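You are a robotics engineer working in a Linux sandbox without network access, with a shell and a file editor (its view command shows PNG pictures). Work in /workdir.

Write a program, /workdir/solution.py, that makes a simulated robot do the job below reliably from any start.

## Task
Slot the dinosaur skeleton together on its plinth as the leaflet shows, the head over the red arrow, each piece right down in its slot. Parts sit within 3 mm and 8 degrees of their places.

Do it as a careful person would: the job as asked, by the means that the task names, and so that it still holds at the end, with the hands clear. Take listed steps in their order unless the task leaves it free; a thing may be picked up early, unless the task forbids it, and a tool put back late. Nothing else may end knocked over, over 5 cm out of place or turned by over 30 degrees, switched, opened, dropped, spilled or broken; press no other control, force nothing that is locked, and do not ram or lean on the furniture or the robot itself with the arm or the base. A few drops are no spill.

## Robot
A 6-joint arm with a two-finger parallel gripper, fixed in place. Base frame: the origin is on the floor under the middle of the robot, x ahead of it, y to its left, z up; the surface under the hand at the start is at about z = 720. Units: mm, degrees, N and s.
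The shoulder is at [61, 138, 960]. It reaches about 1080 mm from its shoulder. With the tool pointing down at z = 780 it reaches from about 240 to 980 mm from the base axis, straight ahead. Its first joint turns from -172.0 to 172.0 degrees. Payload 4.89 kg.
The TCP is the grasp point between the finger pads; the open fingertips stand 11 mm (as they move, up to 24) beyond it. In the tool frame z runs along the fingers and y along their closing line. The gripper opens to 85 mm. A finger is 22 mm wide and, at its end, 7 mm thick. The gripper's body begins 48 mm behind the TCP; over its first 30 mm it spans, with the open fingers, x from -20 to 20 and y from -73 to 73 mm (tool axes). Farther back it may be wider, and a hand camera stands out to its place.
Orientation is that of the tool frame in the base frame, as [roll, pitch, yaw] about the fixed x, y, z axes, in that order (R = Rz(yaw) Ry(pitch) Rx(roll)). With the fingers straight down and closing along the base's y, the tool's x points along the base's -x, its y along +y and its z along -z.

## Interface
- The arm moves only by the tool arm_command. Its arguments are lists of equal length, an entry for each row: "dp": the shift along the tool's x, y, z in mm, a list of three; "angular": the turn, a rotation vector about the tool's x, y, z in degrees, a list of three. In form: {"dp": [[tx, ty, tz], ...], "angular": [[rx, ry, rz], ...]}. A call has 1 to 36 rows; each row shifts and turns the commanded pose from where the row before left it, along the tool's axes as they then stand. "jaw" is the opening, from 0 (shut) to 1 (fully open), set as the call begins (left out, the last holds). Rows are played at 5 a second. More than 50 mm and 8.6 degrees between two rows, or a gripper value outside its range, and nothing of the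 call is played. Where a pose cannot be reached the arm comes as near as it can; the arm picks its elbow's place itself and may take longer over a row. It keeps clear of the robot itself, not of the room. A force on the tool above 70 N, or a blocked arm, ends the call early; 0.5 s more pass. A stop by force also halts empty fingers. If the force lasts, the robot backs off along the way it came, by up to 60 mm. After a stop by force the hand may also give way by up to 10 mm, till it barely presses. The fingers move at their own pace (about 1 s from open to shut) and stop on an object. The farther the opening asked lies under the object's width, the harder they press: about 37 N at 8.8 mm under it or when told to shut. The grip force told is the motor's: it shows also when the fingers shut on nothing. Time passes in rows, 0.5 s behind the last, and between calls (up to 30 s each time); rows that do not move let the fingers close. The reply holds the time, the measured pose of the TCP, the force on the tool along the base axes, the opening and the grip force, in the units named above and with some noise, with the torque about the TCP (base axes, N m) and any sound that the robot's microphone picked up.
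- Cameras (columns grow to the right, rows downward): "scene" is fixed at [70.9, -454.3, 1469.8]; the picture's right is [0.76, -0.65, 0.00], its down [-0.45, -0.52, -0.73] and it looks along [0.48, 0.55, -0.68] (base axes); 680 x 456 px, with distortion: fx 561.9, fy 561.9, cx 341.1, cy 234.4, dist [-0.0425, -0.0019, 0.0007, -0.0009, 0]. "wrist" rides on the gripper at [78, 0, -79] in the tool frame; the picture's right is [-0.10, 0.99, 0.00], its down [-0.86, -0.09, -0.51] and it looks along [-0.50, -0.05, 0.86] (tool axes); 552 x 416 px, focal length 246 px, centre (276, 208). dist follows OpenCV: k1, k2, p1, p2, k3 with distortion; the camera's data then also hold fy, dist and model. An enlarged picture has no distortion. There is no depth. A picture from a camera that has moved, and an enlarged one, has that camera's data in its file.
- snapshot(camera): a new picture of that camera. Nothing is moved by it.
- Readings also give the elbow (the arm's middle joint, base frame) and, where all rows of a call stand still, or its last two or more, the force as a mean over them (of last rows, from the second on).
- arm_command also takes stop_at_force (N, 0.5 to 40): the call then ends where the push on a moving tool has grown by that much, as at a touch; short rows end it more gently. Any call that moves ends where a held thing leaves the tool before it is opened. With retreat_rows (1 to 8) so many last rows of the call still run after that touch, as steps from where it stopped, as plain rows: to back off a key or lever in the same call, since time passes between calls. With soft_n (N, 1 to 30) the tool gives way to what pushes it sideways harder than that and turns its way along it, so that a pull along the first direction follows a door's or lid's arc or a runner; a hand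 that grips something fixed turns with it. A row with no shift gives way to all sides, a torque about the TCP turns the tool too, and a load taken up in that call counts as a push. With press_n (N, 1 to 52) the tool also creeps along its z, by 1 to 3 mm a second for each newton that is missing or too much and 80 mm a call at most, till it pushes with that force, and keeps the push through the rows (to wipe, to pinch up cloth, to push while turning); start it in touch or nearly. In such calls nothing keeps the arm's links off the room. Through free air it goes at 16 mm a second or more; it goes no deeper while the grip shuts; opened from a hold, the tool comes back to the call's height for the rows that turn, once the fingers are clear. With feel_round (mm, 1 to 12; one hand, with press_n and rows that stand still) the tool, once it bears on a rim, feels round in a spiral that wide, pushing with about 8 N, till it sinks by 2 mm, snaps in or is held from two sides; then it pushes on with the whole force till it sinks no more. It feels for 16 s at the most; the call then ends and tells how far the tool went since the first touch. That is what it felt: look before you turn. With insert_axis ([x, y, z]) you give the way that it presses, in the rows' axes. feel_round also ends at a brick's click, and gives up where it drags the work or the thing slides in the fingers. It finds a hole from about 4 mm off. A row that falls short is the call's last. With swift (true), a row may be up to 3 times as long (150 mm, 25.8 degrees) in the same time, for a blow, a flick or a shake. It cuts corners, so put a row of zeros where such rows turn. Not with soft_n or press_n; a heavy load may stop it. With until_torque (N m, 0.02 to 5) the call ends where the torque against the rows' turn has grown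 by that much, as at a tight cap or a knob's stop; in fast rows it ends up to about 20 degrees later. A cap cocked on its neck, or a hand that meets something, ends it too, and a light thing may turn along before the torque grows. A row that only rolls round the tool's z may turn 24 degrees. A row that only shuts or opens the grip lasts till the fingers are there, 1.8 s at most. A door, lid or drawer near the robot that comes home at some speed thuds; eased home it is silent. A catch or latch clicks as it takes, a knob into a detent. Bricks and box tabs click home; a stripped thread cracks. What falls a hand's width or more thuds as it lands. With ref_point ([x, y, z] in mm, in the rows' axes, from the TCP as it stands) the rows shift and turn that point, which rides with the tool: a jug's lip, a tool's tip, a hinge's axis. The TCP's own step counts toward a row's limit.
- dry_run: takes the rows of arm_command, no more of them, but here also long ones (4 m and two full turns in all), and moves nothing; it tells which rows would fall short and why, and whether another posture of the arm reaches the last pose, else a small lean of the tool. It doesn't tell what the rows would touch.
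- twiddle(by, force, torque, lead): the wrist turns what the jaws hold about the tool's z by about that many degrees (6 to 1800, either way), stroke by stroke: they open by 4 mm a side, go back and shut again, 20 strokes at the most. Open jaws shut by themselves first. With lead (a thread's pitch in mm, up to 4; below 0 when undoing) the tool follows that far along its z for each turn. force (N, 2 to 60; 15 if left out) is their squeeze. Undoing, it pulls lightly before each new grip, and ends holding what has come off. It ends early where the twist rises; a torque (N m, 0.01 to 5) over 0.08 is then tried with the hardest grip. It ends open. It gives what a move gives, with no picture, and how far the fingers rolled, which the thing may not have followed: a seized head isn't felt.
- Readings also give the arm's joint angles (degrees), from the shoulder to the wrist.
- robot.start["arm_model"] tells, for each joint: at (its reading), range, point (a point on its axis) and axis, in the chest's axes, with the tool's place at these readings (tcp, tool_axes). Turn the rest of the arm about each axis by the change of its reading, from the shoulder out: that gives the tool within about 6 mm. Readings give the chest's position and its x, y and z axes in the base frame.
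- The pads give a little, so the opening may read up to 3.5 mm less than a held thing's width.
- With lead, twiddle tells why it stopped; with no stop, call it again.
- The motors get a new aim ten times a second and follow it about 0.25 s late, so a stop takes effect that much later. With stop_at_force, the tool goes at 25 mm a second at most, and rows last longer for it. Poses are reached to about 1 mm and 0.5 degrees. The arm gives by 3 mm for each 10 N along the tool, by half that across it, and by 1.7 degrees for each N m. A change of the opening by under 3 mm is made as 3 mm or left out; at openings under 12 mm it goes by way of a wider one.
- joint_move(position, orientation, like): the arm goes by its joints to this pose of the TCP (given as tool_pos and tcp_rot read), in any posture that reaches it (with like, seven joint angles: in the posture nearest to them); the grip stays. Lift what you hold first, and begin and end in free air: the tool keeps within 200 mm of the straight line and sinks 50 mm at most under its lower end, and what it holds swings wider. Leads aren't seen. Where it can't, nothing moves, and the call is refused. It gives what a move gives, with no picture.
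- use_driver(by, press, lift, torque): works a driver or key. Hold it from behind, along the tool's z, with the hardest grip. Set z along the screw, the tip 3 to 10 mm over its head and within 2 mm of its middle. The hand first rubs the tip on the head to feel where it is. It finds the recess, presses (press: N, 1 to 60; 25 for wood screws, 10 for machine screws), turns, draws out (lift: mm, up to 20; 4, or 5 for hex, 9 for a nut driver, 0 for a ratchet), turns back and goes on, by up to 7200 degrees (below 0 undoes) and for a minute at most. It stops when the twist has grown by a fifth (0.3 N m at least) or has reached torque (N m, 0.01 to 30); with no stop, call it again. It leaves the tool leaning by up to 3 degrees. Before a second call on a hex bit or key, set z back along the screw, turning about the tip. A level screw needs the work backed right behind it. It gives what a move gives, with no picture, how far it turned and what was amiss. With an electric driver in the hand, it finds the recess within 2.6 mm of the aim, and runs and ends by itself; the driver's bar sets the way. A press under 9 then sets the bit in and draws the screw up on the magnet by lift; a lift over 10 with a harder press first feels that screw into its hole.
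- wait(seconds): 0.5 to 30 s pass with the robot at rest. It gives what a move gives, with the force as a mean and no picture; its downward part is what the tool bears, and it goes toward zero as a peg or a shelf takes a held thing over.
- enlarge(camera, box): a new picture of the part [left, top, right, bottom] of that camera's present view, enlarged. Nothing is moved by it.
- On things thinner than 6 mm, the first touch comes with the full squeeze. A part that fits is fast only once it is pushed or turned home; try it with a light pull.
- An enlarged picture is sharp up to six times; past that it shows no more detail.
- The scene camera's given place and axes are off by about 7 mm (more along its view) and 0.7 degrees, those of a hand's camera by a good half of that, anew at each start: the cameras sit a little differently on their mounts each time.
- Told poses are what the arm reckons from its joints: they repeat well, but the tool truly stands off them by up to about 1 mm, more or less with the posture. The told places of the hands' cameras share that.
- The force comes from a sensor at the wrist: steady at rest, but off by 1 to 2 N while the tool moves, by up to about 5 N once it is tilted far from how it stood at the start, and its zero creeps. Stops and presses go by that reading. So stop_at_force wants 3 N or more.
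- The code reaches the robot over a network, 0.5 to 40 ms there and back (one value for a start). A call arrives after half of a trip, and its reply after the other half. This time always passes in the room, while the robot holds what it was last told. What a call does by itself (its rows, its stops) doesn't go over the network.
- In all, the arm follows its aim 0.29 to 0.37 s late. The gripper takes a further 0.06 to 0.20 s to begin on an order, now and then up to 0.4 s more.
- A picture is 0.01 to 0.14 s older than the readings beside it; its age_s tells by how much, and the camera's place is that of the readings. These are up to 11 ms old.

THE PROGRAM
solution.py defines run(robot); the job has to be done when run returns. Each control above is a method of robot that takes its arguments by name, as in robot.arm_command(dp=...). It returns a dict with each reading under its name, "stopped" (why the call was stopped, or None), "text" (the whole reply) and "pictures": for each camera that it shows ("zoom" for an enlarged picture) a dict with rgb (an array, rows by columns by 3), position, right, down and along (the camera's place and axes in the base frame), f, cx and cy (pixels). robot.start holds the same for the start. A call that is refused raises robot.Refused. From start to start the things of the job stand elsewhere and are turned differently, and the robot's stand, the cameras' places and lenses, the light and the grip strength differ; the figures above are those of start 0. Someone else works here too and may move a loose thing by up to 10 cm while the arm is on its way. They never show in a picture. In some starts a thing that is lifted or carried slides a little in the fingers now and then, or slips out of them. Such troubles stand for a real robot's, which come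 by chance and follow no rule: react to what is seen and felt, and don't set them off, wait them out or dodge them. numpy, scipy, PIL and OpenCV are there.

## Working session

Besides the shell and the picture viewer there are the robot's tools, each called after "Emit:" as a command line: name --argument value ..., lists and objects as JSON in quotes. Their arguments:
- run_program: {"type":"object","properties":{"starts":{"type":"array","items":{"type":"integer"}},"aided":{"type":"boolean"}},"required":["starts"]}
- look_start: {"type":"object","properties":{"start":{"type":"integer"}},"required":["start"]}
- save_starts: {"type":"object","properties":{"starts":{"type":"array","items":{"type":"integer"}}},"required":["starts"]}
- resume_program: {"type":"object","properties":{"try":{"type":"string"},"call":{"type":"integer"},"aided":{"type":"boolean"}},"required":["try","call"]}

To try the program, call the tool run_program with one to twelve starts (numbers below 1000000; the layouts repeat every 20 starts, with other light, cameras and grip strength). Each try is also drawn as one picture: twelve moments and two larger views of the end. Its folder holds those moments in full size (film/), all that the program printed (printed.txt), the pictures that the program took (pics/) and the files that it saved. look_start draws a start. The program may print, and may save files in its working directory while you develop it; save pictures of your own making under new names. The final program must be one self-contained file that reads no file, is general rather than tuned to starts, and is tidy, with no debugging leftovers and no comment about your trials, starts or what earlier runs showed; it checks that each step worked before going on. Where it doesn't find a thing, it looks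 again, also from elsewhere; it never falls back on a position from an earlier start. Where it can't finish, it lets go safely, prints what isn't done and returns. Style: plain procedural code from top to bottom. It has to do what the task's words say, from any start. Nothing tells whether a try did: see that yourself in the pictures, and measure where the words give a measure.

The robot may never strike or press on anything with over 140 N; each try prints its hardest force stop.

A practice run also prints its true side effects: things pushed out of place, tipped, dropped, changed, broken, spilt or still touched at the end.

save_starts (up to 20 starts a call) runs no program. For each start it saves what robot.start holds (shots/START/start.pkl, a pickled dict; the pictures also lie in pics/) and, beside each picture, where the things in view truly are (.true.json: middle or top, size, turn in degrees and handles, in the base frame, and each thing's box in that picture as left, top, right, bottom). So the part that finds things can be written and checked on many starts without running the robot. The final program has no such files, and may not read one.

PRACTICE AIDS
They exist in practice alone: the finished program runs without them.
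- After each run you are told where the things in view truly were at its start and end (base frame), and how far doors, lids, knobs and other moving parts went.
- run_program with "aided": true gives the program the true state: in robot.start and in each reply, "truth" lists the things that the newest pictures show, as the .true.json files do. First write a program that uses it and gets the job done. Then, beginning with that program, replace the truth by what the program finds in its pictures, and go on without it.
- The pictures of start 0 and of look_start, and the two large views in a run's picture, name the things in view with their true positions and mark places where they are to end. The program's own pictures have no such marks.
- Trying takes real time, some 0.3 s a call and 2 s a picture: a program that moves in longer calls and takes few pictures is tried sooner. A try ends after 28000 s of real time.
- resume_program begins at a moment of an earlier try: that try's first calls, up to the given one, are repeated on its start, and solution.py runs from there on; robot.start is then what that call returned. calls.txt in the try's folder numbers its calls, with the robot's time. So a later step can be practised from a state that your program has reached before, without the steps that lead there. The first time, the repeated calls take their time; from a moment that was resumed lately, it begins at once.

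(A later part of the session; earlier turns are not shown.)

```bash
cd /workdir && cat src/30_vision* src/40_robot* src/50_calib*
```

```text
# ---------------------------------------------------------------- pictures

def told_pose(picture):
    u, _, v = np.linalg.svd(np.array([picture[axis] for axis in ("right", "down", "along")]).T)
    return pose(u @ v, picture["position"])


def make_view(picture, mount, tool, opening):
    """A picture with what is needed to measure in it; mount corrects its camera's told pose."""
    rgb = np.asarray(picture["rgb"], np.float32)
    tone = cv2.GaussianBlur(60 * np.log(rgb + 45), (0, 0), 0.8)
    noise = np.median(np.linalg.norm(tone[:, 2:] - tone[:, :-2], axis=2)) / 2
    return {"rgb": rgb, "tone": tone, "noise": max(noise, 0.15), "told": told_pose(picture),
            "mount": mount, "f": picture["f"], "tool": tool,
            "centre": np.array([picture["cx"], picture["cy"]]) - 0.5,
            "hand": hand_plates(tool, opening, 1.5)}


def camera_pose(view):
    return view["told"] @ view["mount"]["pose"]


def project(view, points):
    """Pixels and depths of points in the base frame."""
    seen = apply(inverse(camera_pose(view)), points)
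    depth = np.maximum(seen[..., 2], 1.0)
    return seen[..., :2] / depth[..., None] * view["f"] + view["centre"], depth


def in_picture(view, pixels, margin=3):
    rows, columns = view["rgb"].shape[:2]
    return ((pixels >= margin) & (pixels < (columns - 1 - margin, rows - 1 - margin))).all(-1)


def read_pixels(image, pixels):
    pixels = pixels.astype(np.float32)
    return cv2.remap(image, pixels[..., 0], pixels[..., 1], cv2.INTER_LINEAR,
                     borderMode=cv2.BORDER_REPLICATE)


def look_up(image, pixels, *layer):
    """The values at the nearest pixels; the border's stand for all that lie outside."""
    columns = np.clip(pixels[..., 0] + 0.5, 0, image.shape[1] - 1).astype(int)
    rows = np.clip(pixels[..., 1] + 0.5, 0, image.shape[0] - 1).astype(int)
    return image[(rows, columns, *layer)]


def direction_bin(x, y):
    return np.round(np.arctan2(y, x) * 12 / np.pi).astype(int) % 12


def edge_distances(view):
    """For twelve directions of an edge's normal, each pixel's distance to such an edge."""
    if "distances" not in view:
        dx, dy = (cv2.Sobel(view["tone"], cv2.CV_32F, *way) / 8 for way in ((1, 0), (0, 1)))
        xx, yy, xy = (dx * dx).sum(2), (dy * dy).sum(2), (dx * dy).sum(2)
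        angle = np.arctan2(2 * xy, xx - yy) / 2
        strength = 20 * np.sqrt(np.hypot(xx - yy, 2 * xy)) / view["noise"]
        gx, gy = strength * np.cos(angle), strength * np.sin(angle)
        edges = cv2.Canny(gx.astype(np.int16), gy.astype(np.int16), 55, 90, L2gradient=True) > 0
        bins = direction_bin(gx, gy)
        layers = [~(edges & ((bins - k + 1) % 12 <= 2)) for k in range(12)]
        distances = np.dstack([cv2.distanceTransform(layer.astype(np.uint8), cv2.DIST_L2, 3)
                               for layer in layers])
        distances[[0, -1]] = distances[:, [0, -1]] = 200
        view["distances"] = np.minimum(distances, 200).astype(np.float16)
    return view["distances"]


# ---------------------------------------------------------------- fitting plates to pictures

def placing_of(job, body, view):
    """Maps a body's nominal outline to the base frame. A held body's pose is in the tool frame."""
    place = view["tool"] @ body["pose"] if body.get("held") else body["pose"]
    return place @ np.diag([job["scale"]] * 3 + [1])


def unhidden(job, body, view, points):
    """Which points of a body lie in the picture, clear of the hand and of all known bodies."""
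    eye = camera_pose(view)[:3, 3]
    clear = in_picture(view, project(view, points)[0])
    if not body.get("held"):
        clear &= points[:, 2] > body.get("hidden below", -np.inf)
    bodies = [body] + [other for other in job["skeleton"] + job["loose"]
                       if other is not body and not other["kind"] == body["kind"] == "plinth"]
    plates = [(KIT[other["kind"]], placing_of(job, other, view)) for other in bodies]
    for shape, placing in plates + view["hand"]:
        clear[clear] = ~hidden_by(shape, placing, points[clear], eye)
    return clear


def visible_edges(job, body, view):
    """A body's edge samples that show in a view: points, pixels, normals, depths, silhouette."""
    placing = placing_of(job, body, view)
    points, tangents, first, second = KIT[body["kind"]]["edges"].transpose(1, 0, 2)
    to_eye = unit(apply(np.linalg.inv(placing), camera_pose(view)[:3, 3]) - points)
    facing = np.c_[(to_eye * first).sum(1), (to_eye * second).sum(1)]
    silhouette = facing[:, 0] * facing[:, 1] < 0
    pixels, depth = project(view, apply(placing, points))
    along = project(view, apply(placing, points + tangents))[0] - pixels
    per_mm = view["f"] / depth
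    narrowest = facing.min(1) * 2 * KIT[body["kind"]]["half"] * per_mm
    keep = silhouette | ((narrowest > 3) & (tangents[:, 2] == 0))
    keep &= np.linalg.norm(along, axis=1) > 0.3 * per_mm
    if body["kind"] == "plinth":
        keep &= first[:, 2] > 0
    keep[keep] = unhidden(job, body, view, apply(placing, points + 0.25 * (first + second))[keep])
    normals = unit(along[:, ::-1] * (1, -1))
    return points[keep], pixels[keep], normals[keep], depth[keep], silhouette[keep]


def match_edges(job, body, view, reach):
    """Pairs each visible edge sample with the likeliest edge within reach pixels of it."""
    points, pixels, normals, _, silhouette = visible_edges(job, body, view)
    offsets, found = np.zeros(len(points)), np.zeros(len(points), bool)
    if len(points):
        steps = np.arange(-reach - 1, reach + 1.01, 0.5)
        line = pixels[:, None] + normals[:, None] * steps[:, None]
        along = (normals[:, ::-1] * (1, -1))[:, None]
        profile = sum(read_pixels(view["tone"], line + k * along) for k in (-1.5, 0, 1.5)) / 3
        slope = np.linalg.norm(profile[:, 2:] - profile[:, :-2], axis=2)
        left, middle, right = slope[:, :-2], slope[:, 1:-1], slope[:, 2:]
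        peaks = (middle > left) & (middle >= right) & (middle > 2.2 * view["noise"])
        merit = peaks * np.sqrt(middle) * np.exp(-(steps[2:-2] / reach) ** 2)
        best = np.arange(len(points)), merit.argmax(1)
        bend = np.minimum((left - 2 * middle + right)[best], -1e-6)
        offsets, found = steps[2:-2][best[1]] + 0.25 * (left - right)[best] / bend, peaks[best]
    return {"body": body, "view": view, "points": points[found], "normals": normals[found],
            "pixels": (pixels + normals * offsets[:, None])[found],
            "offsets": np.where(found, offsets, np.inf), "silhouette": silhouette}


def free(node, spread, pivot=np.zeros(3)):
    """Frees a body's or a mount's pose for a fit, with the expected error in its own axes."""
    return {"node": node, "start": node["pose"].copy(), "spread": np.array(spread, float),
            "pivot": np.array(pivot, float)}


def solve(job, matches, freedoms, softness=1.0, fit_scale=False):
    """Robust least squares on matched edges; changes the freed poses and, if asked, the scale."""
    size = 6 * len(freedoms) + 1
    prior = np.r_[np.concatenate([f["spread"] for f in freedoms]), 0.05 if fit_scale else 1e-7]
    for _ in range(4):
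        normal = np.diag(prior ** -2)
        pull = np.zeros(size)
        for k, freedom in enumerate(freedoms):
            moved, pivot = inverse(freedom["start"]) @ freedom["node"]["pose"], freedom["pivot"]
            pull[6 * k:6 * k + 6] = -np.r_[apply(moved, pivot) - pivot, turn_of(moved)]
        pull = normal @ pull
        for match in matches:
            body, view, normals = match["body"], match["view"], match["normals"]
            to_camera = inverse(camera_pose(view)) @ placing_of(job, body, view)
            seen = apply(to_camera, match["points"])
            ray, per_mm = seen[:, :2] / seen[:, 2:], view["f"] / seen[:, 2]
            error = ((match["pixels"] - ray * view["f"] - view["centre"]) * normals).sum(1)
            in_camera = np.c_[normals, -(normals * ray).sum(1)] * per_mm[:, None]
            in_body = in_camera @ to_camera[:3, :3] / job["scale"]
            rows = np.zeros((len(error), size))
            rows[:, -1] = (in_body * match["points"]).sum(1)
            for k, freedom in enumerate(freedoms):
                if freedom["node"] is body:
                    arm = match["points"] * job["scale"] - freedom["pivot"]
                    rows[:, 6 * k:6 * k + 6] = np.c_[in_body, np.radians(np.cross(arm, in_body))]
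                elif freedom["node"] is view["mount"]:
                    twist = np.radians(np.cross(seen, in_camera))
                    rows[:, 6 * k:6 * k + 6] = -np.c_[in_camera, twist]
            noise = np.hypot(0.4, 0.1 * per_mm) * softness
            weight = 1 / (noise ** 2 + error ** 2) / 4
            normal += rows.T @ (rows * weight[:, None])
            pull += rows.T @ (weight * error)
        change = np.linalg.solve(normal, pull)
        job["scale"] += change[-1]
        for k, freedom in enumerate(freedoms):
            node = freedom["node"]
            node["pose"] = nudged(node["pose"], change[6 * k:6 * k + 6], freedom["pivot"])
    return np.linalg.inv(normal)


def refine(job, bodies, views, freedoms, reaches=(4, 3, 2, 2), fit_scale=False):
    for reach in reaches:
        matches = [match_edges(job, body, view, reach) for body in bodies for view in views]
        covariance = solve(job, matches, freedoms, reach / 2, fit_scale)
    return covariance


def support(job, body, views, slack=0.2):
    """The share of a body's visible edge samples that lie within slack mm of the pictures' edges."""
    hits = total = 0
    for view in views:
        depth = project(view, placing_of(job, body, view)[:3, 3])[1]
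        tolerance = min(np.hypot(0.8, slack * view["f"] / depth), 3)
        match = match_edges(job, body, view, round(tolerance) + 1)
        weight = np.where(match["silhouette"], 1.0, 0.4)
        hits += weight[abs(match["offsets"]) < tolerance].sum()
        total += weight.sum()
    return hits / (total + 5)


def align(job, body, views, span, pivot=np.zeros(3), count=3000):
    """Moves a body, by up to span in its own axes, to where its edges best meet the pictures'."""
    random, span = np.random.default_rng(0), np.array(span, float)
    samples = []
    for view in views:
        points, _, normals, depth, _ = visible_edges(job, body, view)
        if len(points) > 10:
            some = random.permutation(len(points))[:160]
            samples.append((view, points[some] * job["scale"] - pivot,
                            direction_bin(*normals[some].T), view["f"] / depth.mean()))
    if not samples:
        return
    best = np.zeros((1, 6))
    for share in (1, 0.3, 0.12, 0.05):
        changes = best[random.integers(len(best), size=count)]
        changes = np.vstack([best, changes + share * span * random.uniform(-1, 1, (count, 6))])
        turns = Rotation.from_rotvec(changes[:, 3:], degrees=True).as_matrix()
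        cost = 0
        for view, points, bins, per_mm in samples:
            moved = points @ turns.transpose(0, 2, 1) + (changes[:, :3] + pivot)[:, None]
            pixels = project(view, apply(placing_of(job, body, view), moved / job["scale"]))[0]
            cap = 1.5 + 0.3 * share * span[:3].max() * per_mm
            gaps = look_up(edge_distances(view), pixels, bins).astype(np.float32)
            cost = cost + np.minimum(gaps / cap, 1).sum(1)
        best = changes[np.argsort(cost)[:round(30 * share) + 2]]
    body["pose"] = nudged(body["pose"], best[0], pivot)


# ---------------------------------------------------------------- the robot

def tool_pose(job):
    reading = job["reading"]
    axes = Rotation.from_euler("xyz", reading["tcp_rot"], degrees=True).as_matrix()
    return pose(axes, reading["tool_pos"])


def tool_yaw(tool):
    """The heading of a tool pose, whatever its lean."""
    axes = tool[:3, :3] * (-1, 1, -1)
    return np.degrees(np.arctan2(axes[1, 0] - axes[0, 1], axes[0, 0] + axes[1, 1]))


def path_between(start, end, step, twist=8):
    """Poses from start to end, eased at both ends. The wrist never turns through the back."""
    yaws = tool_yaw(start), tool_yaw(end)
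    first, last = (turn(-yaw * Z) @ pose(tool[:3, :3]) for yaw, tool in zip(yaws, (start, end)))
    lean, run = turn_of(inverse(first) @ last), end[:3, 3] - start[:3, 3]
    angle = abs(yaws[1] - yaws[0]) + np.linalg.norm(lean)
    count = max(int(np.ceil(max(np.linalg.norm(run) / step, angle / twist))), 1)
    slow = step < 10 or (count < 2 and np.linalg.norm(run) < 10)
    paces = [1] * count if slow else [0.4] + [1] * (count - 1) + [0.45, 0.15]
    return [shift(*(start[:3, 3] + share * run)) @ turn((yaws[0] + share * (yaws[1] - yaws[0])) * Z)
            @ first @ turn(share * lean) for share in np.cumsum(paces) / count]


def rows_of(poses):
    steps = [inverse(before) @ after for before, after in zip(poses, poses[1:])]
    return {"dp": [step[:3, 3].tolist() for step in steps],
            "angular": [turn_of(step).tolist() for step in steps]}


def in_reach(job, *targets):
    """Whether the arm could go through these poses."""
    poses = [tool_pose(job)]
    for target in targets:
        path = path_between(poses[-1], target, 40)
        poses += [path[(len(path) - 1) * third // 3] for third in (1, 2, 3)]
    return "would fall short" not in job["robot"].dry_run(**rows_of(poses))["text"]


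def move(job, *targets, step=40, settle=1, **options):
    """Moves the tool through the target poses; False if it was stopped or fell short."""
    poses = [tool_pose(job)]
    for target in targets:
        poses += path_between(poses[-1], target, step)
    poses += poses[-1:] * settle
    for first in range(0, len(poses) - 1, 36):
        job["reading"] = job["robot"].arm_command(**rows_of(poses[first:first + 37]), **options)
        if job["reading"]["stopped"] or "out of reach" in job["reading"]["text"]:
            if not job["reading"]["stopped"]: note("SHORT", [l for l in job["reading"]["text"].split("\n") if "out of reach" in l])  #D
            return False
    return True


def move_by(job, vector, **options):
    return move(job, shift(*vector) @ tool_pose(job), **options)


def clear_height(job):
    """The height of the TCP at which the fingers pass over the finished skeleton."""
    return job["work"][2, 3] + SKELETON_HEIGHT * job["scale"] + 40


def travel(job, target, load=0.0, **options):
    """Goes to a pose up, across and down, with the fingers and their load clear of the skeleton.

    Where the arm does not reach so high with the tool leaning, the tool is righted on the way.
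    """
    height = clear_height(job) + load
    if np.linalg.norm((target - tool_pose(job))[:2, 3]) < 3:
        return move(job, target, **options)
    for righted in (False, True):
        corners = [shift(0, 0, height - end[2, 3]) @ end for end in (tool_pose(job), target)
                   if end[2, 3] < height - 1]
        if righted:
            corners = [pointing_down(corner[:3, 3], tool_yaw(corner)) for corner in corners]
        arrived = move(job, *corners, target, **options)
        if arrived or job["reading"]["stopped"]:
            break
    return arrived


def set_jaws(job, opening):
    move(job, settle=2, jaw=opening / 85)


def look(job, camera, points=None, margin=15):
    """A new view, enlarged on the given points; None if they are not in the camera's field."""
    robot, tool, mount = job["robot"], tool_pose(job), job["mounts"][camera]
    whole = robot.start["pictures"][camera]
    size = np.array(whole["rgb"].shape[1::-1])
    if points is None:
        picture = dict(robot.snapshot(camera=camera)["pictures"][camera])
        if picture.get("dist") is not None:
            f, cx, cy = picture["f"], picture["cx"], picture["cy"]
            matrix = np.array([[f, 0, cx], [0, f, cy], [0, 0, 1]])
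            picture["rgb"] = cv2.undistort(picture["rgb"], matrix, np.array(picture["dist"]))
    else:
        told = tool @ job["hand camera"] if camera == "wrist" else told_pose(whole)
        lens = {"told": told, "mount": mount, "f": whole["f"], "centre": (whole["cx"], whole["cy"])}
        pixels, depth = project(lens, points)
        border = margin * whole["f"] / depth.mean()
        low, high = np.clip([pixels.min(0) - border, pixels.max(0) + border], 0, size)
        if (high - low).min() < 8:
            return None
        least = max(1 / 6, whole["f"] / depth.mean() / 3)  # at most three pixels to the mm
        span = size * min(max(*(high - low) / size, least), 0.95)
        corner = np.clip((low + high - span) / 2, 0, size - span)
        box = [int(value) for value in (*corner, *(corner + span))]
        picture = robot.enlarge(camera=camera, box=box)["pictures"]["zoom"]
    return make_view(picture, mount, tool, job["reading"]["opening"])


def corners_of(job, body):
    """The corners of a body's outline in the base frame."""
    outline = KIT[body["kind"]]["outline"]
    return apply(placing_of(job, body, {"tool": tool_pose(job)}), np.c_[outline, 0 * outline[:, 0]])


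# ---------------------------------------------------------------- the plinth and the cameras

def plinth_guesses(view, top):
    """Likely poses of the plinth, from matching its pattern in the view as seen from above."""
    cell, corner = 4.0, np.array([50.0, -850.0])
    columns, rows = np.meshgrid(np.arange(290), np.arange(425))
    ground = np.dstack([corner[0] + cell * columns, corner[1] + cell * rows, 0 * rows + top])
    pixels = project(view, ground)[0]
    red, green, blue = np.log(read_pixels(view["rgb"], pixels) + 20).transpose(2, 0, 1)
    plan = np.dstack([green, 2 * (red - green), 2 * (green - blue)])
    plan[~in_picture(view, pixels)] = plan.mean((0, 1))
    offsets = np.dstack([*np.meshgrid(*[np.arange(-42, 43) * cell] * 2), np.zeros((85, 85))])
    found = []
    for yaw in range(0, 360, 4):
        x, y, _ = apply(turn(-yaw * Z), offsets).transpose(2, 0, 1)
        beyond = np.maximum(abs(x) - PLINTH_SIZE[0] / 2, abs(y) - PLINTH_SIZE[1] / 2)
        pattern = np.where(beyond[..., None] < 0, (0.8, 0.2, 0.7), 0.0)
        for place, width, length in PLINTH_SLOTS:
            pattern[(abs(x - place) < width * 0.6) & (abs(y) < length / 2)] = (-0.2, 0.2, 0.5)
        pattern[(x > ARROW[0][0]) & (1.5 * abs(y) < ARROW[1][0] - x)] = (0.0, 1.8, 0.3)
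        pattern = (pattern - pattern[beyond < 20].mean(0)) * (beyond < 20)[..., None]
        scores = cv2.matchTemplate(plan, pattern.astype(np.float32), cv2.TM_CCOEFF_NORMED)
        _, score, _, at = cv2.minMaxLoc(scores)
        middle = corner + cell * (np.array(at) + 42)
        found.append((score, shift(*middle, top - PLINTH_SIZE[2] / 2) @ turn(yaw * Z)))
    peaks = [found[k] for k in range(len(found))
             if found[k][0] >= max(found[(k + n) % len(found)][0] for n in range(-4, 5))]
    return [guess for _, guess in sorted(peaks, key=lambda peak: -peak[0])[:4]]


def plinth_colour(job, plinth, view, points):
    """The median colour at some points of the plinth's top."""
    points = np.c_[points, np.full(len(points), PLINTH_SIZE[2] / 2)]
    pixels = project(view, apply(placing_of(job, plinth, view), points))[0]
    return np.median(look_up(view["rgb"], pixels), 0)


def fit_plinth(job, guess, view, span):
    """The plinth as one view alone places it, or None if it does not show there."""
    plinth = {"kind": "plinth", "pose": guess}
    align(job, plinth, [view], [span, span, span, 0, 0, 4], count=5000)
    refine(job, [plinth], [view], [free(plinth, [30, 30, 30, 1, 1, 3])], (8, 6, 4, 3, 2, 2))
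    return plinth if support(job, plinth, [view]) > 0.6 else None


def spot_plinth(job, camera, top):
    """Looks for the plinth, with its red arrow, anywhere in a camera's field.

    One view cannot tell size from distance, so the plinth is taken to be at the height top.
    """
    whole = look(job, camera)
    for guess in plinth_guesses(whole, top):
        view = look(job, camera, corners_of(job, {"kind": "plinth", "pose": guess}), margin=50)
        plinth = view and fit_plinth(job, guess, view, 25)
        if plinth:
            arrow = np.mean(ARROW, 0) + 0.3 * (ARROW - np.mean(ARROW, 0))
            here, there = (plinth_colour(job, plinth, view, way * arrow) + 5 for way in (1, -1))
            if here[0] / here[1] > 1.25 * there[0] / there[1]:
                eye, middle = camera_pose(view)[:3, 3], plinth["pose"][:3, 3]
                ratio = (eye[2] - top + PLINTH_SIZE[2] / 2) / (eye[2] - middle[2])
                plinth["pose"][:3, 3] = eye + ratio * (middle - eye)
                job["scale"] *= ratio
                return plinth
    return None


def find_plinth(job, top):
    """Finds the plinth with either camera, moving the arm about if it does not show."""
    for bearing in (None, 0, 30, -30):
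        if bearing is not None:
            move(job, turn(bearing * Z) @ pointing_down((520, 0, top + 340), 0))
        for camera in ("scene", "wrist"):
            plinth = spot_plinth(job, camera, top)
            if plinth:
                return plinth
    return None


def work_frame(job):
    """A frame on the board under the plinth: x across it, away from the robot, and z up."""
    plinth = job["plinth"]["pose"]
    across = plinth[:3, 1] * np.sign(plinth[:2, 1] @ plinth[:2, 3])
    foot = plinth[:3, 3] - job["scale"] * PLINTH_SIZE[2] / 2 * Z
    return shift(*foot) @ turn(heading(across) * Z)


def plinth_matches(job, views, span):
    """The plinth's edges in each view that shows it, wherever the camera's error puts them."""
    plinth = job["plinth"]
    fits = [(fit_plinth(job, plinth["pose"], view, span), view) for view in views if view]
    return [dict(match_edges(job, fit, view, 2), body=plinth) for fit, view in fits if fit]


def calibrate_hand_camera(job):
    """Finds the hand camera's mounting error, the plinth's pose and the kit's size together."""
    plinth, mount, work = job["plinth"], job["mounts"]["wrist"], work_frame(job)
    stations = [((0, 0, 240), 0, (0, 0)), ((0, 25, 175), 75, (0, 0)), ((0, 0, 190), 20, (20, 0)),
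                ((25, 0, 190), 0, (0, 18)), ((-50, 0, 180), 0, (0, -18)),
                ((0, 0, 190), -20, (-20, 0)), ((0, -25, 175), -75, (0, 0)),
                ((0, 0, 150), 0, (0, 0))]
    views = []
    for position, yaw, lean in stations:
        move(job, work @ pointing_down(position, yaw) @ turn([*lean, 0]), settle=2)
        views.append(look(job, "wrist", corners_of(job, plinth), margin=30))
    matches = plinth_matches(job, views, 35)
    if len(matches) < 6:
        return False
    plinth["pose"] = shift(*plinth["pose"][:3, 3]) @ turn(heading(plinth["pose"][:3, 0]) * Z)
    freedoms = [free(plinth, [50, 50, 50, 0.05, 0.05, 10]), free(mount, [8, 8, 8, 1, 1, 1])]
    for softness in (60, 15, 4):
        solve(job, matches, [dict(f, spread=f["spread"] * softness ** 0.5) for f in freedoms],
              softness, fit_scale=True)
    views = [match["view"] for match in matches]
    refine(job, [plinth], views, freedoms, fit_scale=True)
    return support(job, plinth, views) > 0.75


def calibrate_scene_camera(job, views):
    """Corrects the scene camera's pose so that it sees the plinth where the hand camera does."""
    plinth, mount = job["plinth"], job["mounts"]["scene"]
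    matches = plinth_matches(job, views, 35)
    if not matches:
        return False
    freedoms = [free(mount, [10, 10, 15, 1, 1, 1])]
    for softness in (60, 15, 4):
        solve(job, matches, freedoms, softness)
    views = [match["view"] for match in matches]
    refine(job, [plinth], views, freedoms)
    return support(job, plinth, views) > 0.55
```

```bash
cd /workdir && cat src/60_find*
```

```text
# ---------------------------------------------------------------- finding loose pieces

def hsv_of(view):
    if "hsv" not in view:
        view["hsv"] = cv2.cvtColor(cv2.GaussianBlur(view["rgb"], (0, 0), 0.8) / 255,
                                   cv2.COLOR_RGB2HSV)
    return view["hsv"].transpose(2, 0, 1)


def colour_mask(view, kind):
    """Where a view has the colour of a kind of piece."""
    hue, saturation, value = hsv_of(view)
    hue_from, hue_to, palest, deepest = COLOURS[kind]
    tinted = (hue - hue_from) % 360 <= hue_to - hue_from
    glaring = (palest < 0.1) & (saturation < 0.1) & (value > 0.85)
    return glaring | tinted & (palest <= saturation) & (saturation <= deepest)


def facing(job, body, view):
    """The cosine between a plate's z axis and the way from its middle to the camera."""
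    eye = apply(np.linalg.inv(placing_of(job, body, view)), camera_pose(view)[:3, 3])
    return unit(eye - KIT[body["kind"]]["face"].mean(0))[2]


def visible_face(job, body, view):
    """The sample points on a plate's face that show in a view."""
    shape = KIT[body["kind"]]
    face = shape["face"] + np.sign(facing(job, body, view)) * (shape["half"] + 0.1) * Z
    points = apply(placing_of(job, body, view), face)
    return points[unhidden(job, body, view, points)]


def colour_share(job, body, views):
    """The share of a body's visible face that has its colour."""
    hits = [look_up(colour_mask(view, body["kind"]), project(view, visible_face(job, body, view))[0])
            for view in views]
    return np.mean([False, *np.concatenate(hits)])


def survey(job):
    """Pictures the whole board with both cameras."""
    work, views, plinth_views = job["work"], [], []
    stations = list(zip([-20, 45, -60, 45, -60, 45, -60, 45, -20], range(-400, 401, 100)))
    if apply(inverse(work), tool_pose(job)[:3, 3])[1] > 0:
        stations.reverse()
    for across, along in stations:
        travel(job, work @ pointing_down((across, along, 225), 0), settle=2, jaw=1)
        views.append(look(job, "wrist"))
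        if abs(along) == 400:
            far_half = [(x, y, z) for x in (-140, 160) for y in (0, -along) for z in (0, 90)]
            views.append(look(job, "scene", apply(work, far_half)))
            plinth_views.append(look(job, "scene", corners_of(job, job["plinth"]), margin=40))
    job["scene usable"] = job.get("scene usable") or calibrate_scene_camera(job, plinth_views)
    job["survey"] = [view for view in views
                     if view and (job["scene usable"] or view["mount"] is job["mounts"]["wrist"])]


def grid_points(job, height):
    """The grid's points, in the base frame, at a height over the board."""
    layer = GRID_CELL * np.indices((*GRID_SIZE[:2], 1))[..., 0].transpose(1, 2, 0)
    return apply(job["work"], layer + (*GRID_CORNER[:2], height))


def uncovered(job, view):
    """A mask of what the hand and the known pieces leave free of a view."""
    rows, columns = np.indices(np.array(view["rgb"].shape[:2]) // 8 + 1)
    rays = (8 * np.c_[columns.ravel(), rows.ravel()] + 4 - view["centre"]) / view["f"]
    points = apply(camera_pose(view), 3000 * np.c_[rays, np.ones(len(rays))])
    eye = camera_pose(view)[:3, 3]
    hidden = np.any([hidden_by(shape, placing, points, eye) for shape, placing in view["hand"]], 0)
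    pixels = np.dstack(np.indices(view["rgb"].shape[:2])[::-1])
    mask = ~look_up(hidden.reshape(rows.shape), pixels // 8) & in_picture(view, pixels)
    mask = mask.astype(np.uint8)
    for body in job["skeleton"][1:] + job["loose"]:
        shape, placing = KIT[body["kind"]], placing_of(job, body, view)
        for z in np.linspace(-shape["half"], shape["half"], 7):
            outline = project(view, apply(placing, np.insert(shape["outline"], 2, z, 1)))[0]
            cv2.fillPoly(mask, [np.round(outline).astype(np.int32)], 0)
    return mask


def evidence_in(view):
    """For each pixel, in percent: its nearness to an edge along each tangent, and its colours."""
    if "evidence" not in view:
        rows, columns = np.indices(view["rgb"].shape[:2])
        rays = (np.dstack([columns, rows]) - view["centre"]) / view["f"]
        layers = []
        for tangent in TANGENTS @ camera_pose(view)[:3, :3]:
            x, y = (tangent[:2] - tangent[2] * rays).transpose(2, 0, 1)
            gap = edge_distances(view)[rows, columns, direction_bin(y, -x)].astype(np.float32)
            layers.append(np.clip(1.3 - gap / 3, 0, 1))
        layers += [colour_mask(view, kind) for kind in COLOURS] + [np.ones(rows.shape)]
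        view["evidence"] = np.dstack([(100 * layer).astype(np.uint8) for layer in layers])
    return view["evidence"]


def chart(job):
    """The survey's mean evidence at each point of the grid, apart from the known pieces."""
    images = [evidence_in(view) * uncovered(job, view)[..., None] for view in job["survey"]]
    levels = []
    for level in range(GRID_SIZE[2]):
        points = grid_points(job, GRID_CORNER[2] + level * GRID_CELL)
        total = sum(look_up(image, project(view, points)[0]).astype(np.float32)
                    for view, image in zip(job["survey"], images))
        levels.append((100 * total / (total[..., -1:] + 70)).astype(np.uint8))
    return np.stack(levels, 2)


def probes(job, kind, turns):
    """Where, for each turn of a piece, the survey should show its edges and colour, or should not.

    Gives offsets in grid cells from the piece's origin, and the evidence's channels.
    """
    shape, colour = KIT[kind], len(TANGENTS) + list(COLOURS).index(kind)
    rim = shape["edges"][shape["edges"][:, 1, 2] == 0]
    rim, face = rim[np.random.default_rng(0).permutation(len(rim))[:90]], shape["face"][:30]
    points = np.vstack([rim[:, 0], face, rim[:30, 0] + 6 * (rim[:30, 2] + rim[:30, 3])])
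    channels = np.full((len(turns), len(points)), colour)
    channels[:, :90] = abs(rim[:, 1] @ (TANGENTS @ turns).transpose(0, 2, 1)).argmax(2)
    return points @ turns.transpose(0, 2, 1) * job["scale"] / GRID_CELL, channels


def credit(cells, normals):
    """Discounts guesses off the board, and those seen edge-on, which would fit any straight edge."""
    places = cells * GRID_CELL + GRID_CORNER
    openness = abs((unit(np.minimum((-80, 0, 300) - places, (20, 0, 300)) * (1, 0, 1)) * normals).sum(1))
    off_board = (abs(places[:, :2]) > np.array(BOARD_SIZE) / 2).any(1)
    return np.minimum(0.6 + openness + abs(normals[..., 1]), 1) * (1 - 0.15 * off_board)


def postures(kind, fallen):
    """Turns that a loose piece may have in the work frame: standing, or also lying and leaning."""
    if not fallen:
        yaws = np.arange(0, 360, 0.25) if kind == "backbone" else np.arange(0, 180, 0.5)
        angles = np.c_[yaws, 0 * yaws + 90, 0 * yaws]
    else:
        random, count = np.random.default_rng(0), 20000
        angles = random.uniform(-180, 180, (count, 3))
        angles[::2, 1] = random.normal(0, 18, count // 2) + random.choice([0, 180], count // 2)
        level = slice(None) if kind == "backbone" else slice(1, None, 4)
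        angles[level, 2] *= 0.04
    return Rotation.from_euler("ZXZ", angles, degrees=True).as_matrix()


def rough_guesses(job, evidence, kind, fallen):
    """Tries each posture with a point of the piece's rim on each of the likeliest edge points."""
    strides, colour = np.array(evidence.strides[:3]), len(TANGENTS) + list(COLOURS).index(kind)
    seeds = []
    for channel in range(len(TANGENTS)):
        likely = evidence[..., channel] * np.minimum(evidence[..., colour] + 15.0, 50)
        seeds.append(np.c_[np.unravel_index(np.argpartition(-likely, 4000, None)[:4000], GRID_SIZE)])
    lowest, highest = (-12, 150) if fallen else (-3, 6)
    found = {}
    for turns in np.array_split(postures(kind, fallen), 20):
        for axes, offsets, channels in zip(turns, *probes(job, kind, turns)):
            anchor = job["random"].integers(90)
            cells = seeds[channels[anchor]]
            foot = (KIT[kind]["outline"] @ axes[2, :2]).min() * job["scale"] + GRID_CORNER[2]
            foot = foot + (cells[:, 2] - offsets[anchor, 2]) * GRID_CELL
            cells = cells[(foot > lowest) & (foot < highest)]
            steps = np.round(offsets - offsets[anchor]).astype(int) @ strides + channels
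            first = evidence.take(cells @ strides + steps[:16, None], mode="wrap").sum(0, np.int16)
            cells = cells[np.argsort(first, kind="stable")[-40:]]
            scores = evidence.take((cells @ strides)[:, None] + steps, mode="wrap") @ PROBE_WEIGHTS
            middles = cells - offsets[anchor] + offsets.mean(0)
            scores *= credit(middles, axes[:, 2])
            for k in np.argsort(-scores)[:2 if fallen else 20]:
                guess = scores[k], axes, cells[k] - offsets[anchor]
                found.setdefault(tuple(middles[k, :2] // 8), []).append(guess)
    best = [guess for group in found.values() for guess in best_first(group)[:6 if fallen else 3]]
    return best_first(best)[:500]


def best_first(entries):
    return sorted(entries, key=lambda entry: -entry[0])


def piece_guesses(job, kind, fallen, count):
    """The likeliest poses of a loose piece by the survey, each bettered in small random steps."""
    evidence, random = chart(job), job["random"]
    scores, turns, origins = map(np.array, zip(*rough_guesses(job, evidence, kind, fallen)))
    middle = KIT[kind]["face"].mean(0) * job["scale"] / GRID_CELL
    swing = np.array([5, 1, 1] if kind == "backbone" else [5, 5, 5]) * (1 if fallen else Y)
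    for size in np.linspace(1, 0.2, 150):
        twists, steps = size * random.normal(size=(2, len(turns), 3))
        tried = turns @ Rotation.from_rotvec(swing * twists, degrees=True).as_matrix()
        moved = origins + (turns - tried) @ middle + steps * (0.6, 0.6, 0.6 * fallen)
        offsets, channels = probes(job, kind, tried)
        cells = np.round(offsets + moved[:, None]).astype(int) @ evidence.strides[:3]
        new = evidence.take(cells + channels, mode="wrap") @ PROBE_WEIGHTS
        new *= credit(moved + tried @ middle, tried[..., 2])
        better = new > scores
        scores[better], turns[better], origins[better] = new[better], tried[better], moved[better]
    places = [job["work"] @ pose(axes, origin * GRID_CELL + GRID_CORNER)
              for axes, origin in zip(turns, origins)]
    return distinct([{"kind": kind, "pose": place, "merit": score / 100, "held": False}
                     for place, score in zip(places, scores)], count)


def distinct(pieces, count):
    """The best few of some guesses at a piece, without those that repeat a better one."""
    kept = []
    for piece in sorted(pieces, key=lambda piece: -piece["merit"]):
        if len(kept) < count and all(distance(piece["kind"], piece["pose"], other["pose"]) > 15
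                                     for other in kept):
            kept.append(piece)
    return kept


def distance(kind, first, second):
    """How far apart two poses put a piece's outline, at most; its symmetry is allowed for."""
    outline = np.c_[KIT[kind]["outline"], 0 * KIT[kind]["outline"][:, 0]]
    ways = [1] if kind in ("backbone", "plinth") else [1, -1]
    return min(np.linalg.norm(apply(first, outline) - apply(second, outline * (way, 1, 1)),
                              axis=1).max() for way in ways)


def upright(piece):
    return piece["pose"][2, 1] > 0.985


def merit_of(job, piece, views):
    """How well a loose piece shows at its pose, from 0 to 1.

    Its edges count for less where it lacks its colour, is seen edge-on or is mostly hidden, and for
    nothing where it can only be a drawing on the leaflet.
    """
    across, _, height = apply(inverse(job["work"]), corners_of(job, piece)).min(0)
    if across > LEAFLET_FOOT and height > 10:
        return 0.0
    openness = np.median([abs(facing(job, piece, view)) for view in views])
    shown = max(len(visible_edges(job, piece, view)[0]) for view in views)
    factors = (0.55 + colour_share(job, piece, views), 0.6 + 2 * openness,
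               3 * shown / len(KIT[piece["kind"]]["edges"]))
    return support(job, piece, views, 0.5) * np.minimum(factors, 1).prod()


def fit_loose(job, piece, views, span):
    """Fits a loose piece near its last pose, and gives its merit there."""
    middle = KIT[piece["kind"]]["face"].mean(0) * job["scale"]
    board, long = job["work"][2, 3], piece["kind"] == "backbone"
    racked = abs(piece["pose"][2, 2]) < 0.17 and corners_of(job, piece)[:, 2].min() < board + 7
    piece["hidden below"] = board + (RACK_HEIGHT * job["scale"] if racked and not long else -10)
    spans = [span, 2.5, span, 3, 8, 1] if racked and upright(piece) else [span] * 3 + [12, 12, 10]
    spans = np.minimum(spans, [99, 99, 99, 99, 1.5, 1.5] if long else 99)
    align(job, piece, views, spans, middle, count=60 * span ** 2)
    refine(job, [piece], views, [free(piece, 0.7 * spans, middle)])
    return merit_of(job, piece, views)


def fit_rolled(job, piece):
    """Fits a loose piece to its close views, also rolled in its plane if need be; gives its merit."""
    middle, fits = KIT[piece["kind"]]["face"].mean(0) * job["scale"], []
    for roll in range(0, 1 if piece["kind"] == "backbone" else 360, 30):
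        trial = dict(piece, pose=nudged(piece["pose"], np.array([0, 0, 0, 0, 0, roll]), middle))
        for _ in range(2):
            if not fits or best_first(fits)[0][0] < CLEAR_MERIT:
                fits.append((fit_loose(job, trial, piece["views"], 8), dict(trial)))
    merit, best = best_first(fits)[0]
    piece.update(best)
    return merit


def best_views(job, piece):
    """The views of the survey that show most of a piece's face."""
    ranked = []
    for view in job["survey"]:
        sharpness = min(view["f"] / project(view, piece["pose"][:3, 3])[1], 1)
        trust = 1 if view["mount"] is job["mounts"]["wrist"] else 0.5
        shown = len(visible_face(job, piece, view)) ** 2 * min(abs(facing(job, piece, view)), 0.5)
        ranked.append((trust * shown * sharpness, view))
    return [view for _, view in best_first(ranked)[:4]]


def loose_pieces(job, kind, fallen, count=30):
    """What the survey shows that may be a loose piece of this kind, the clearest first."""
    found = piece_guesses(job, kind, fallen, 30 if fallen else 10)
    for piece in found:
        piece["merit"] = (piece["merit"] + fit_loose(job, piece, best_views(job, piece), 5)) / 2
    return distinct([piece for piece in found if piece["merit"] > 0.55], count)


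def take_stock(job):
    """Surveys the board and notes the standing pieces that are still to be slotted in."""
    survey(job)
    job["loose"] = []
    wanted = [kind for kind, _ in STEPS[len(job["skeleton"]) - 1:]]
    for kind in COLOURS:
        if kind in wanted:
            job["loose"] += loose_pieces(job, kind, False, wanted.count(kind))
    note("stock", len(wanted), [p["kind"][:2] + "%.0f" % (100 * p["merit"]) for p in job["loose"]])  #D


def without(bodies, piece):
    return [body for body in bodies if body is not piece]


def inspect(job, piece):
    """Measures a loose piece from several sides; False, and it is forgotten, if it is not there."""
    middle, ahead = corners_of(job, piece).mean(0), job["work"][:3, 0]
    middle[2] = clear_height(job)
    side = unit(piece["pose"][:3, 2] * (1, 1, 0)) if upright(piece) else job["work"][:3, 1]
    side = 85 * side * np.copysign(1, side @ (tool_pose(job)[:3, 3] - middle))
    outward = 60 * ahead * np.sign(ahead @ (middle - job["work"][:3, 3]))
    job["loose"] = [other for other in job["loose"] if other["kind"] != piece["kind"]
                    or np.linalg.norm((corners_of(job, other).mean(0) - middle)[:2]) > 20]
    piece["views"] = []
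    for offsets in ((side, -side), (outward - 1.8 * side, outward + 1.8 * side)):
        for offset in offsets:
            station = middle + offset - 30 * ahead
            station -= ahead * max(ahead @ (station - job["work"][:3, 3]) - LEAFLET_FOOT - 30, 0)
            travel(job, pointing_down(station, heading(ahead)), settle=2, jaw=1)
            piece["views"] += filter(None, [look(job, "wrist", corners_of(job, piece), margin=20)])
        merit = fit_rolled(job, piece) if piece["views"] else 0
        if merit < 0.5 or merit > CLEAR_MERIT and upright(piece):
            break
    note("inspect", piece["kind"], piece["merit"], merit, six(inverse(job["work"]) @ piece["pose"]), bodies=[piece], views=piece["views"], job=job)  #D
    if merit > LEAST_MERIT:
        job["loose"].append(piece)
    return merit > LEAST_MERIT


def find_piece(job, kind, along, lost_at):
    """A loose piece of this kind, measured from close by; one that was lost is sought first."""
    def doubt(piece):
        away = 0 if lost_at is None else np.linalg.norm((piece["pose"][:3, 3] - lost_at)[:2])
        return away / 1000 - piece["merit"]

    for look_again in (lost_at is not None, True, True):
        if look_again:
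            hover_over(job, 0)
            locate_plinth(job)
            take_stock(job)
        stock = job["loose"]
        found = [piece for piece in stock if piece["kind"] == kind]
        if look_again:
            job["loose"] = [piece for piece in stock if piece["merit"] > 0.75]
            found += loose_pieces(job, kind, True)
            job["loose"] = stock
            in_slot = seat_of(job, {"kind": kind, "along": along}) @ shift(0, 10, 0)
            found.append({"kind": kind, "pose": in_slot, "merit": 0.68, "held": False})
        for piece in sorted(found, key=doubt)[:6]:
            if inspect(job, piece):
                piece["along"] = along
                return piece
    return None
```

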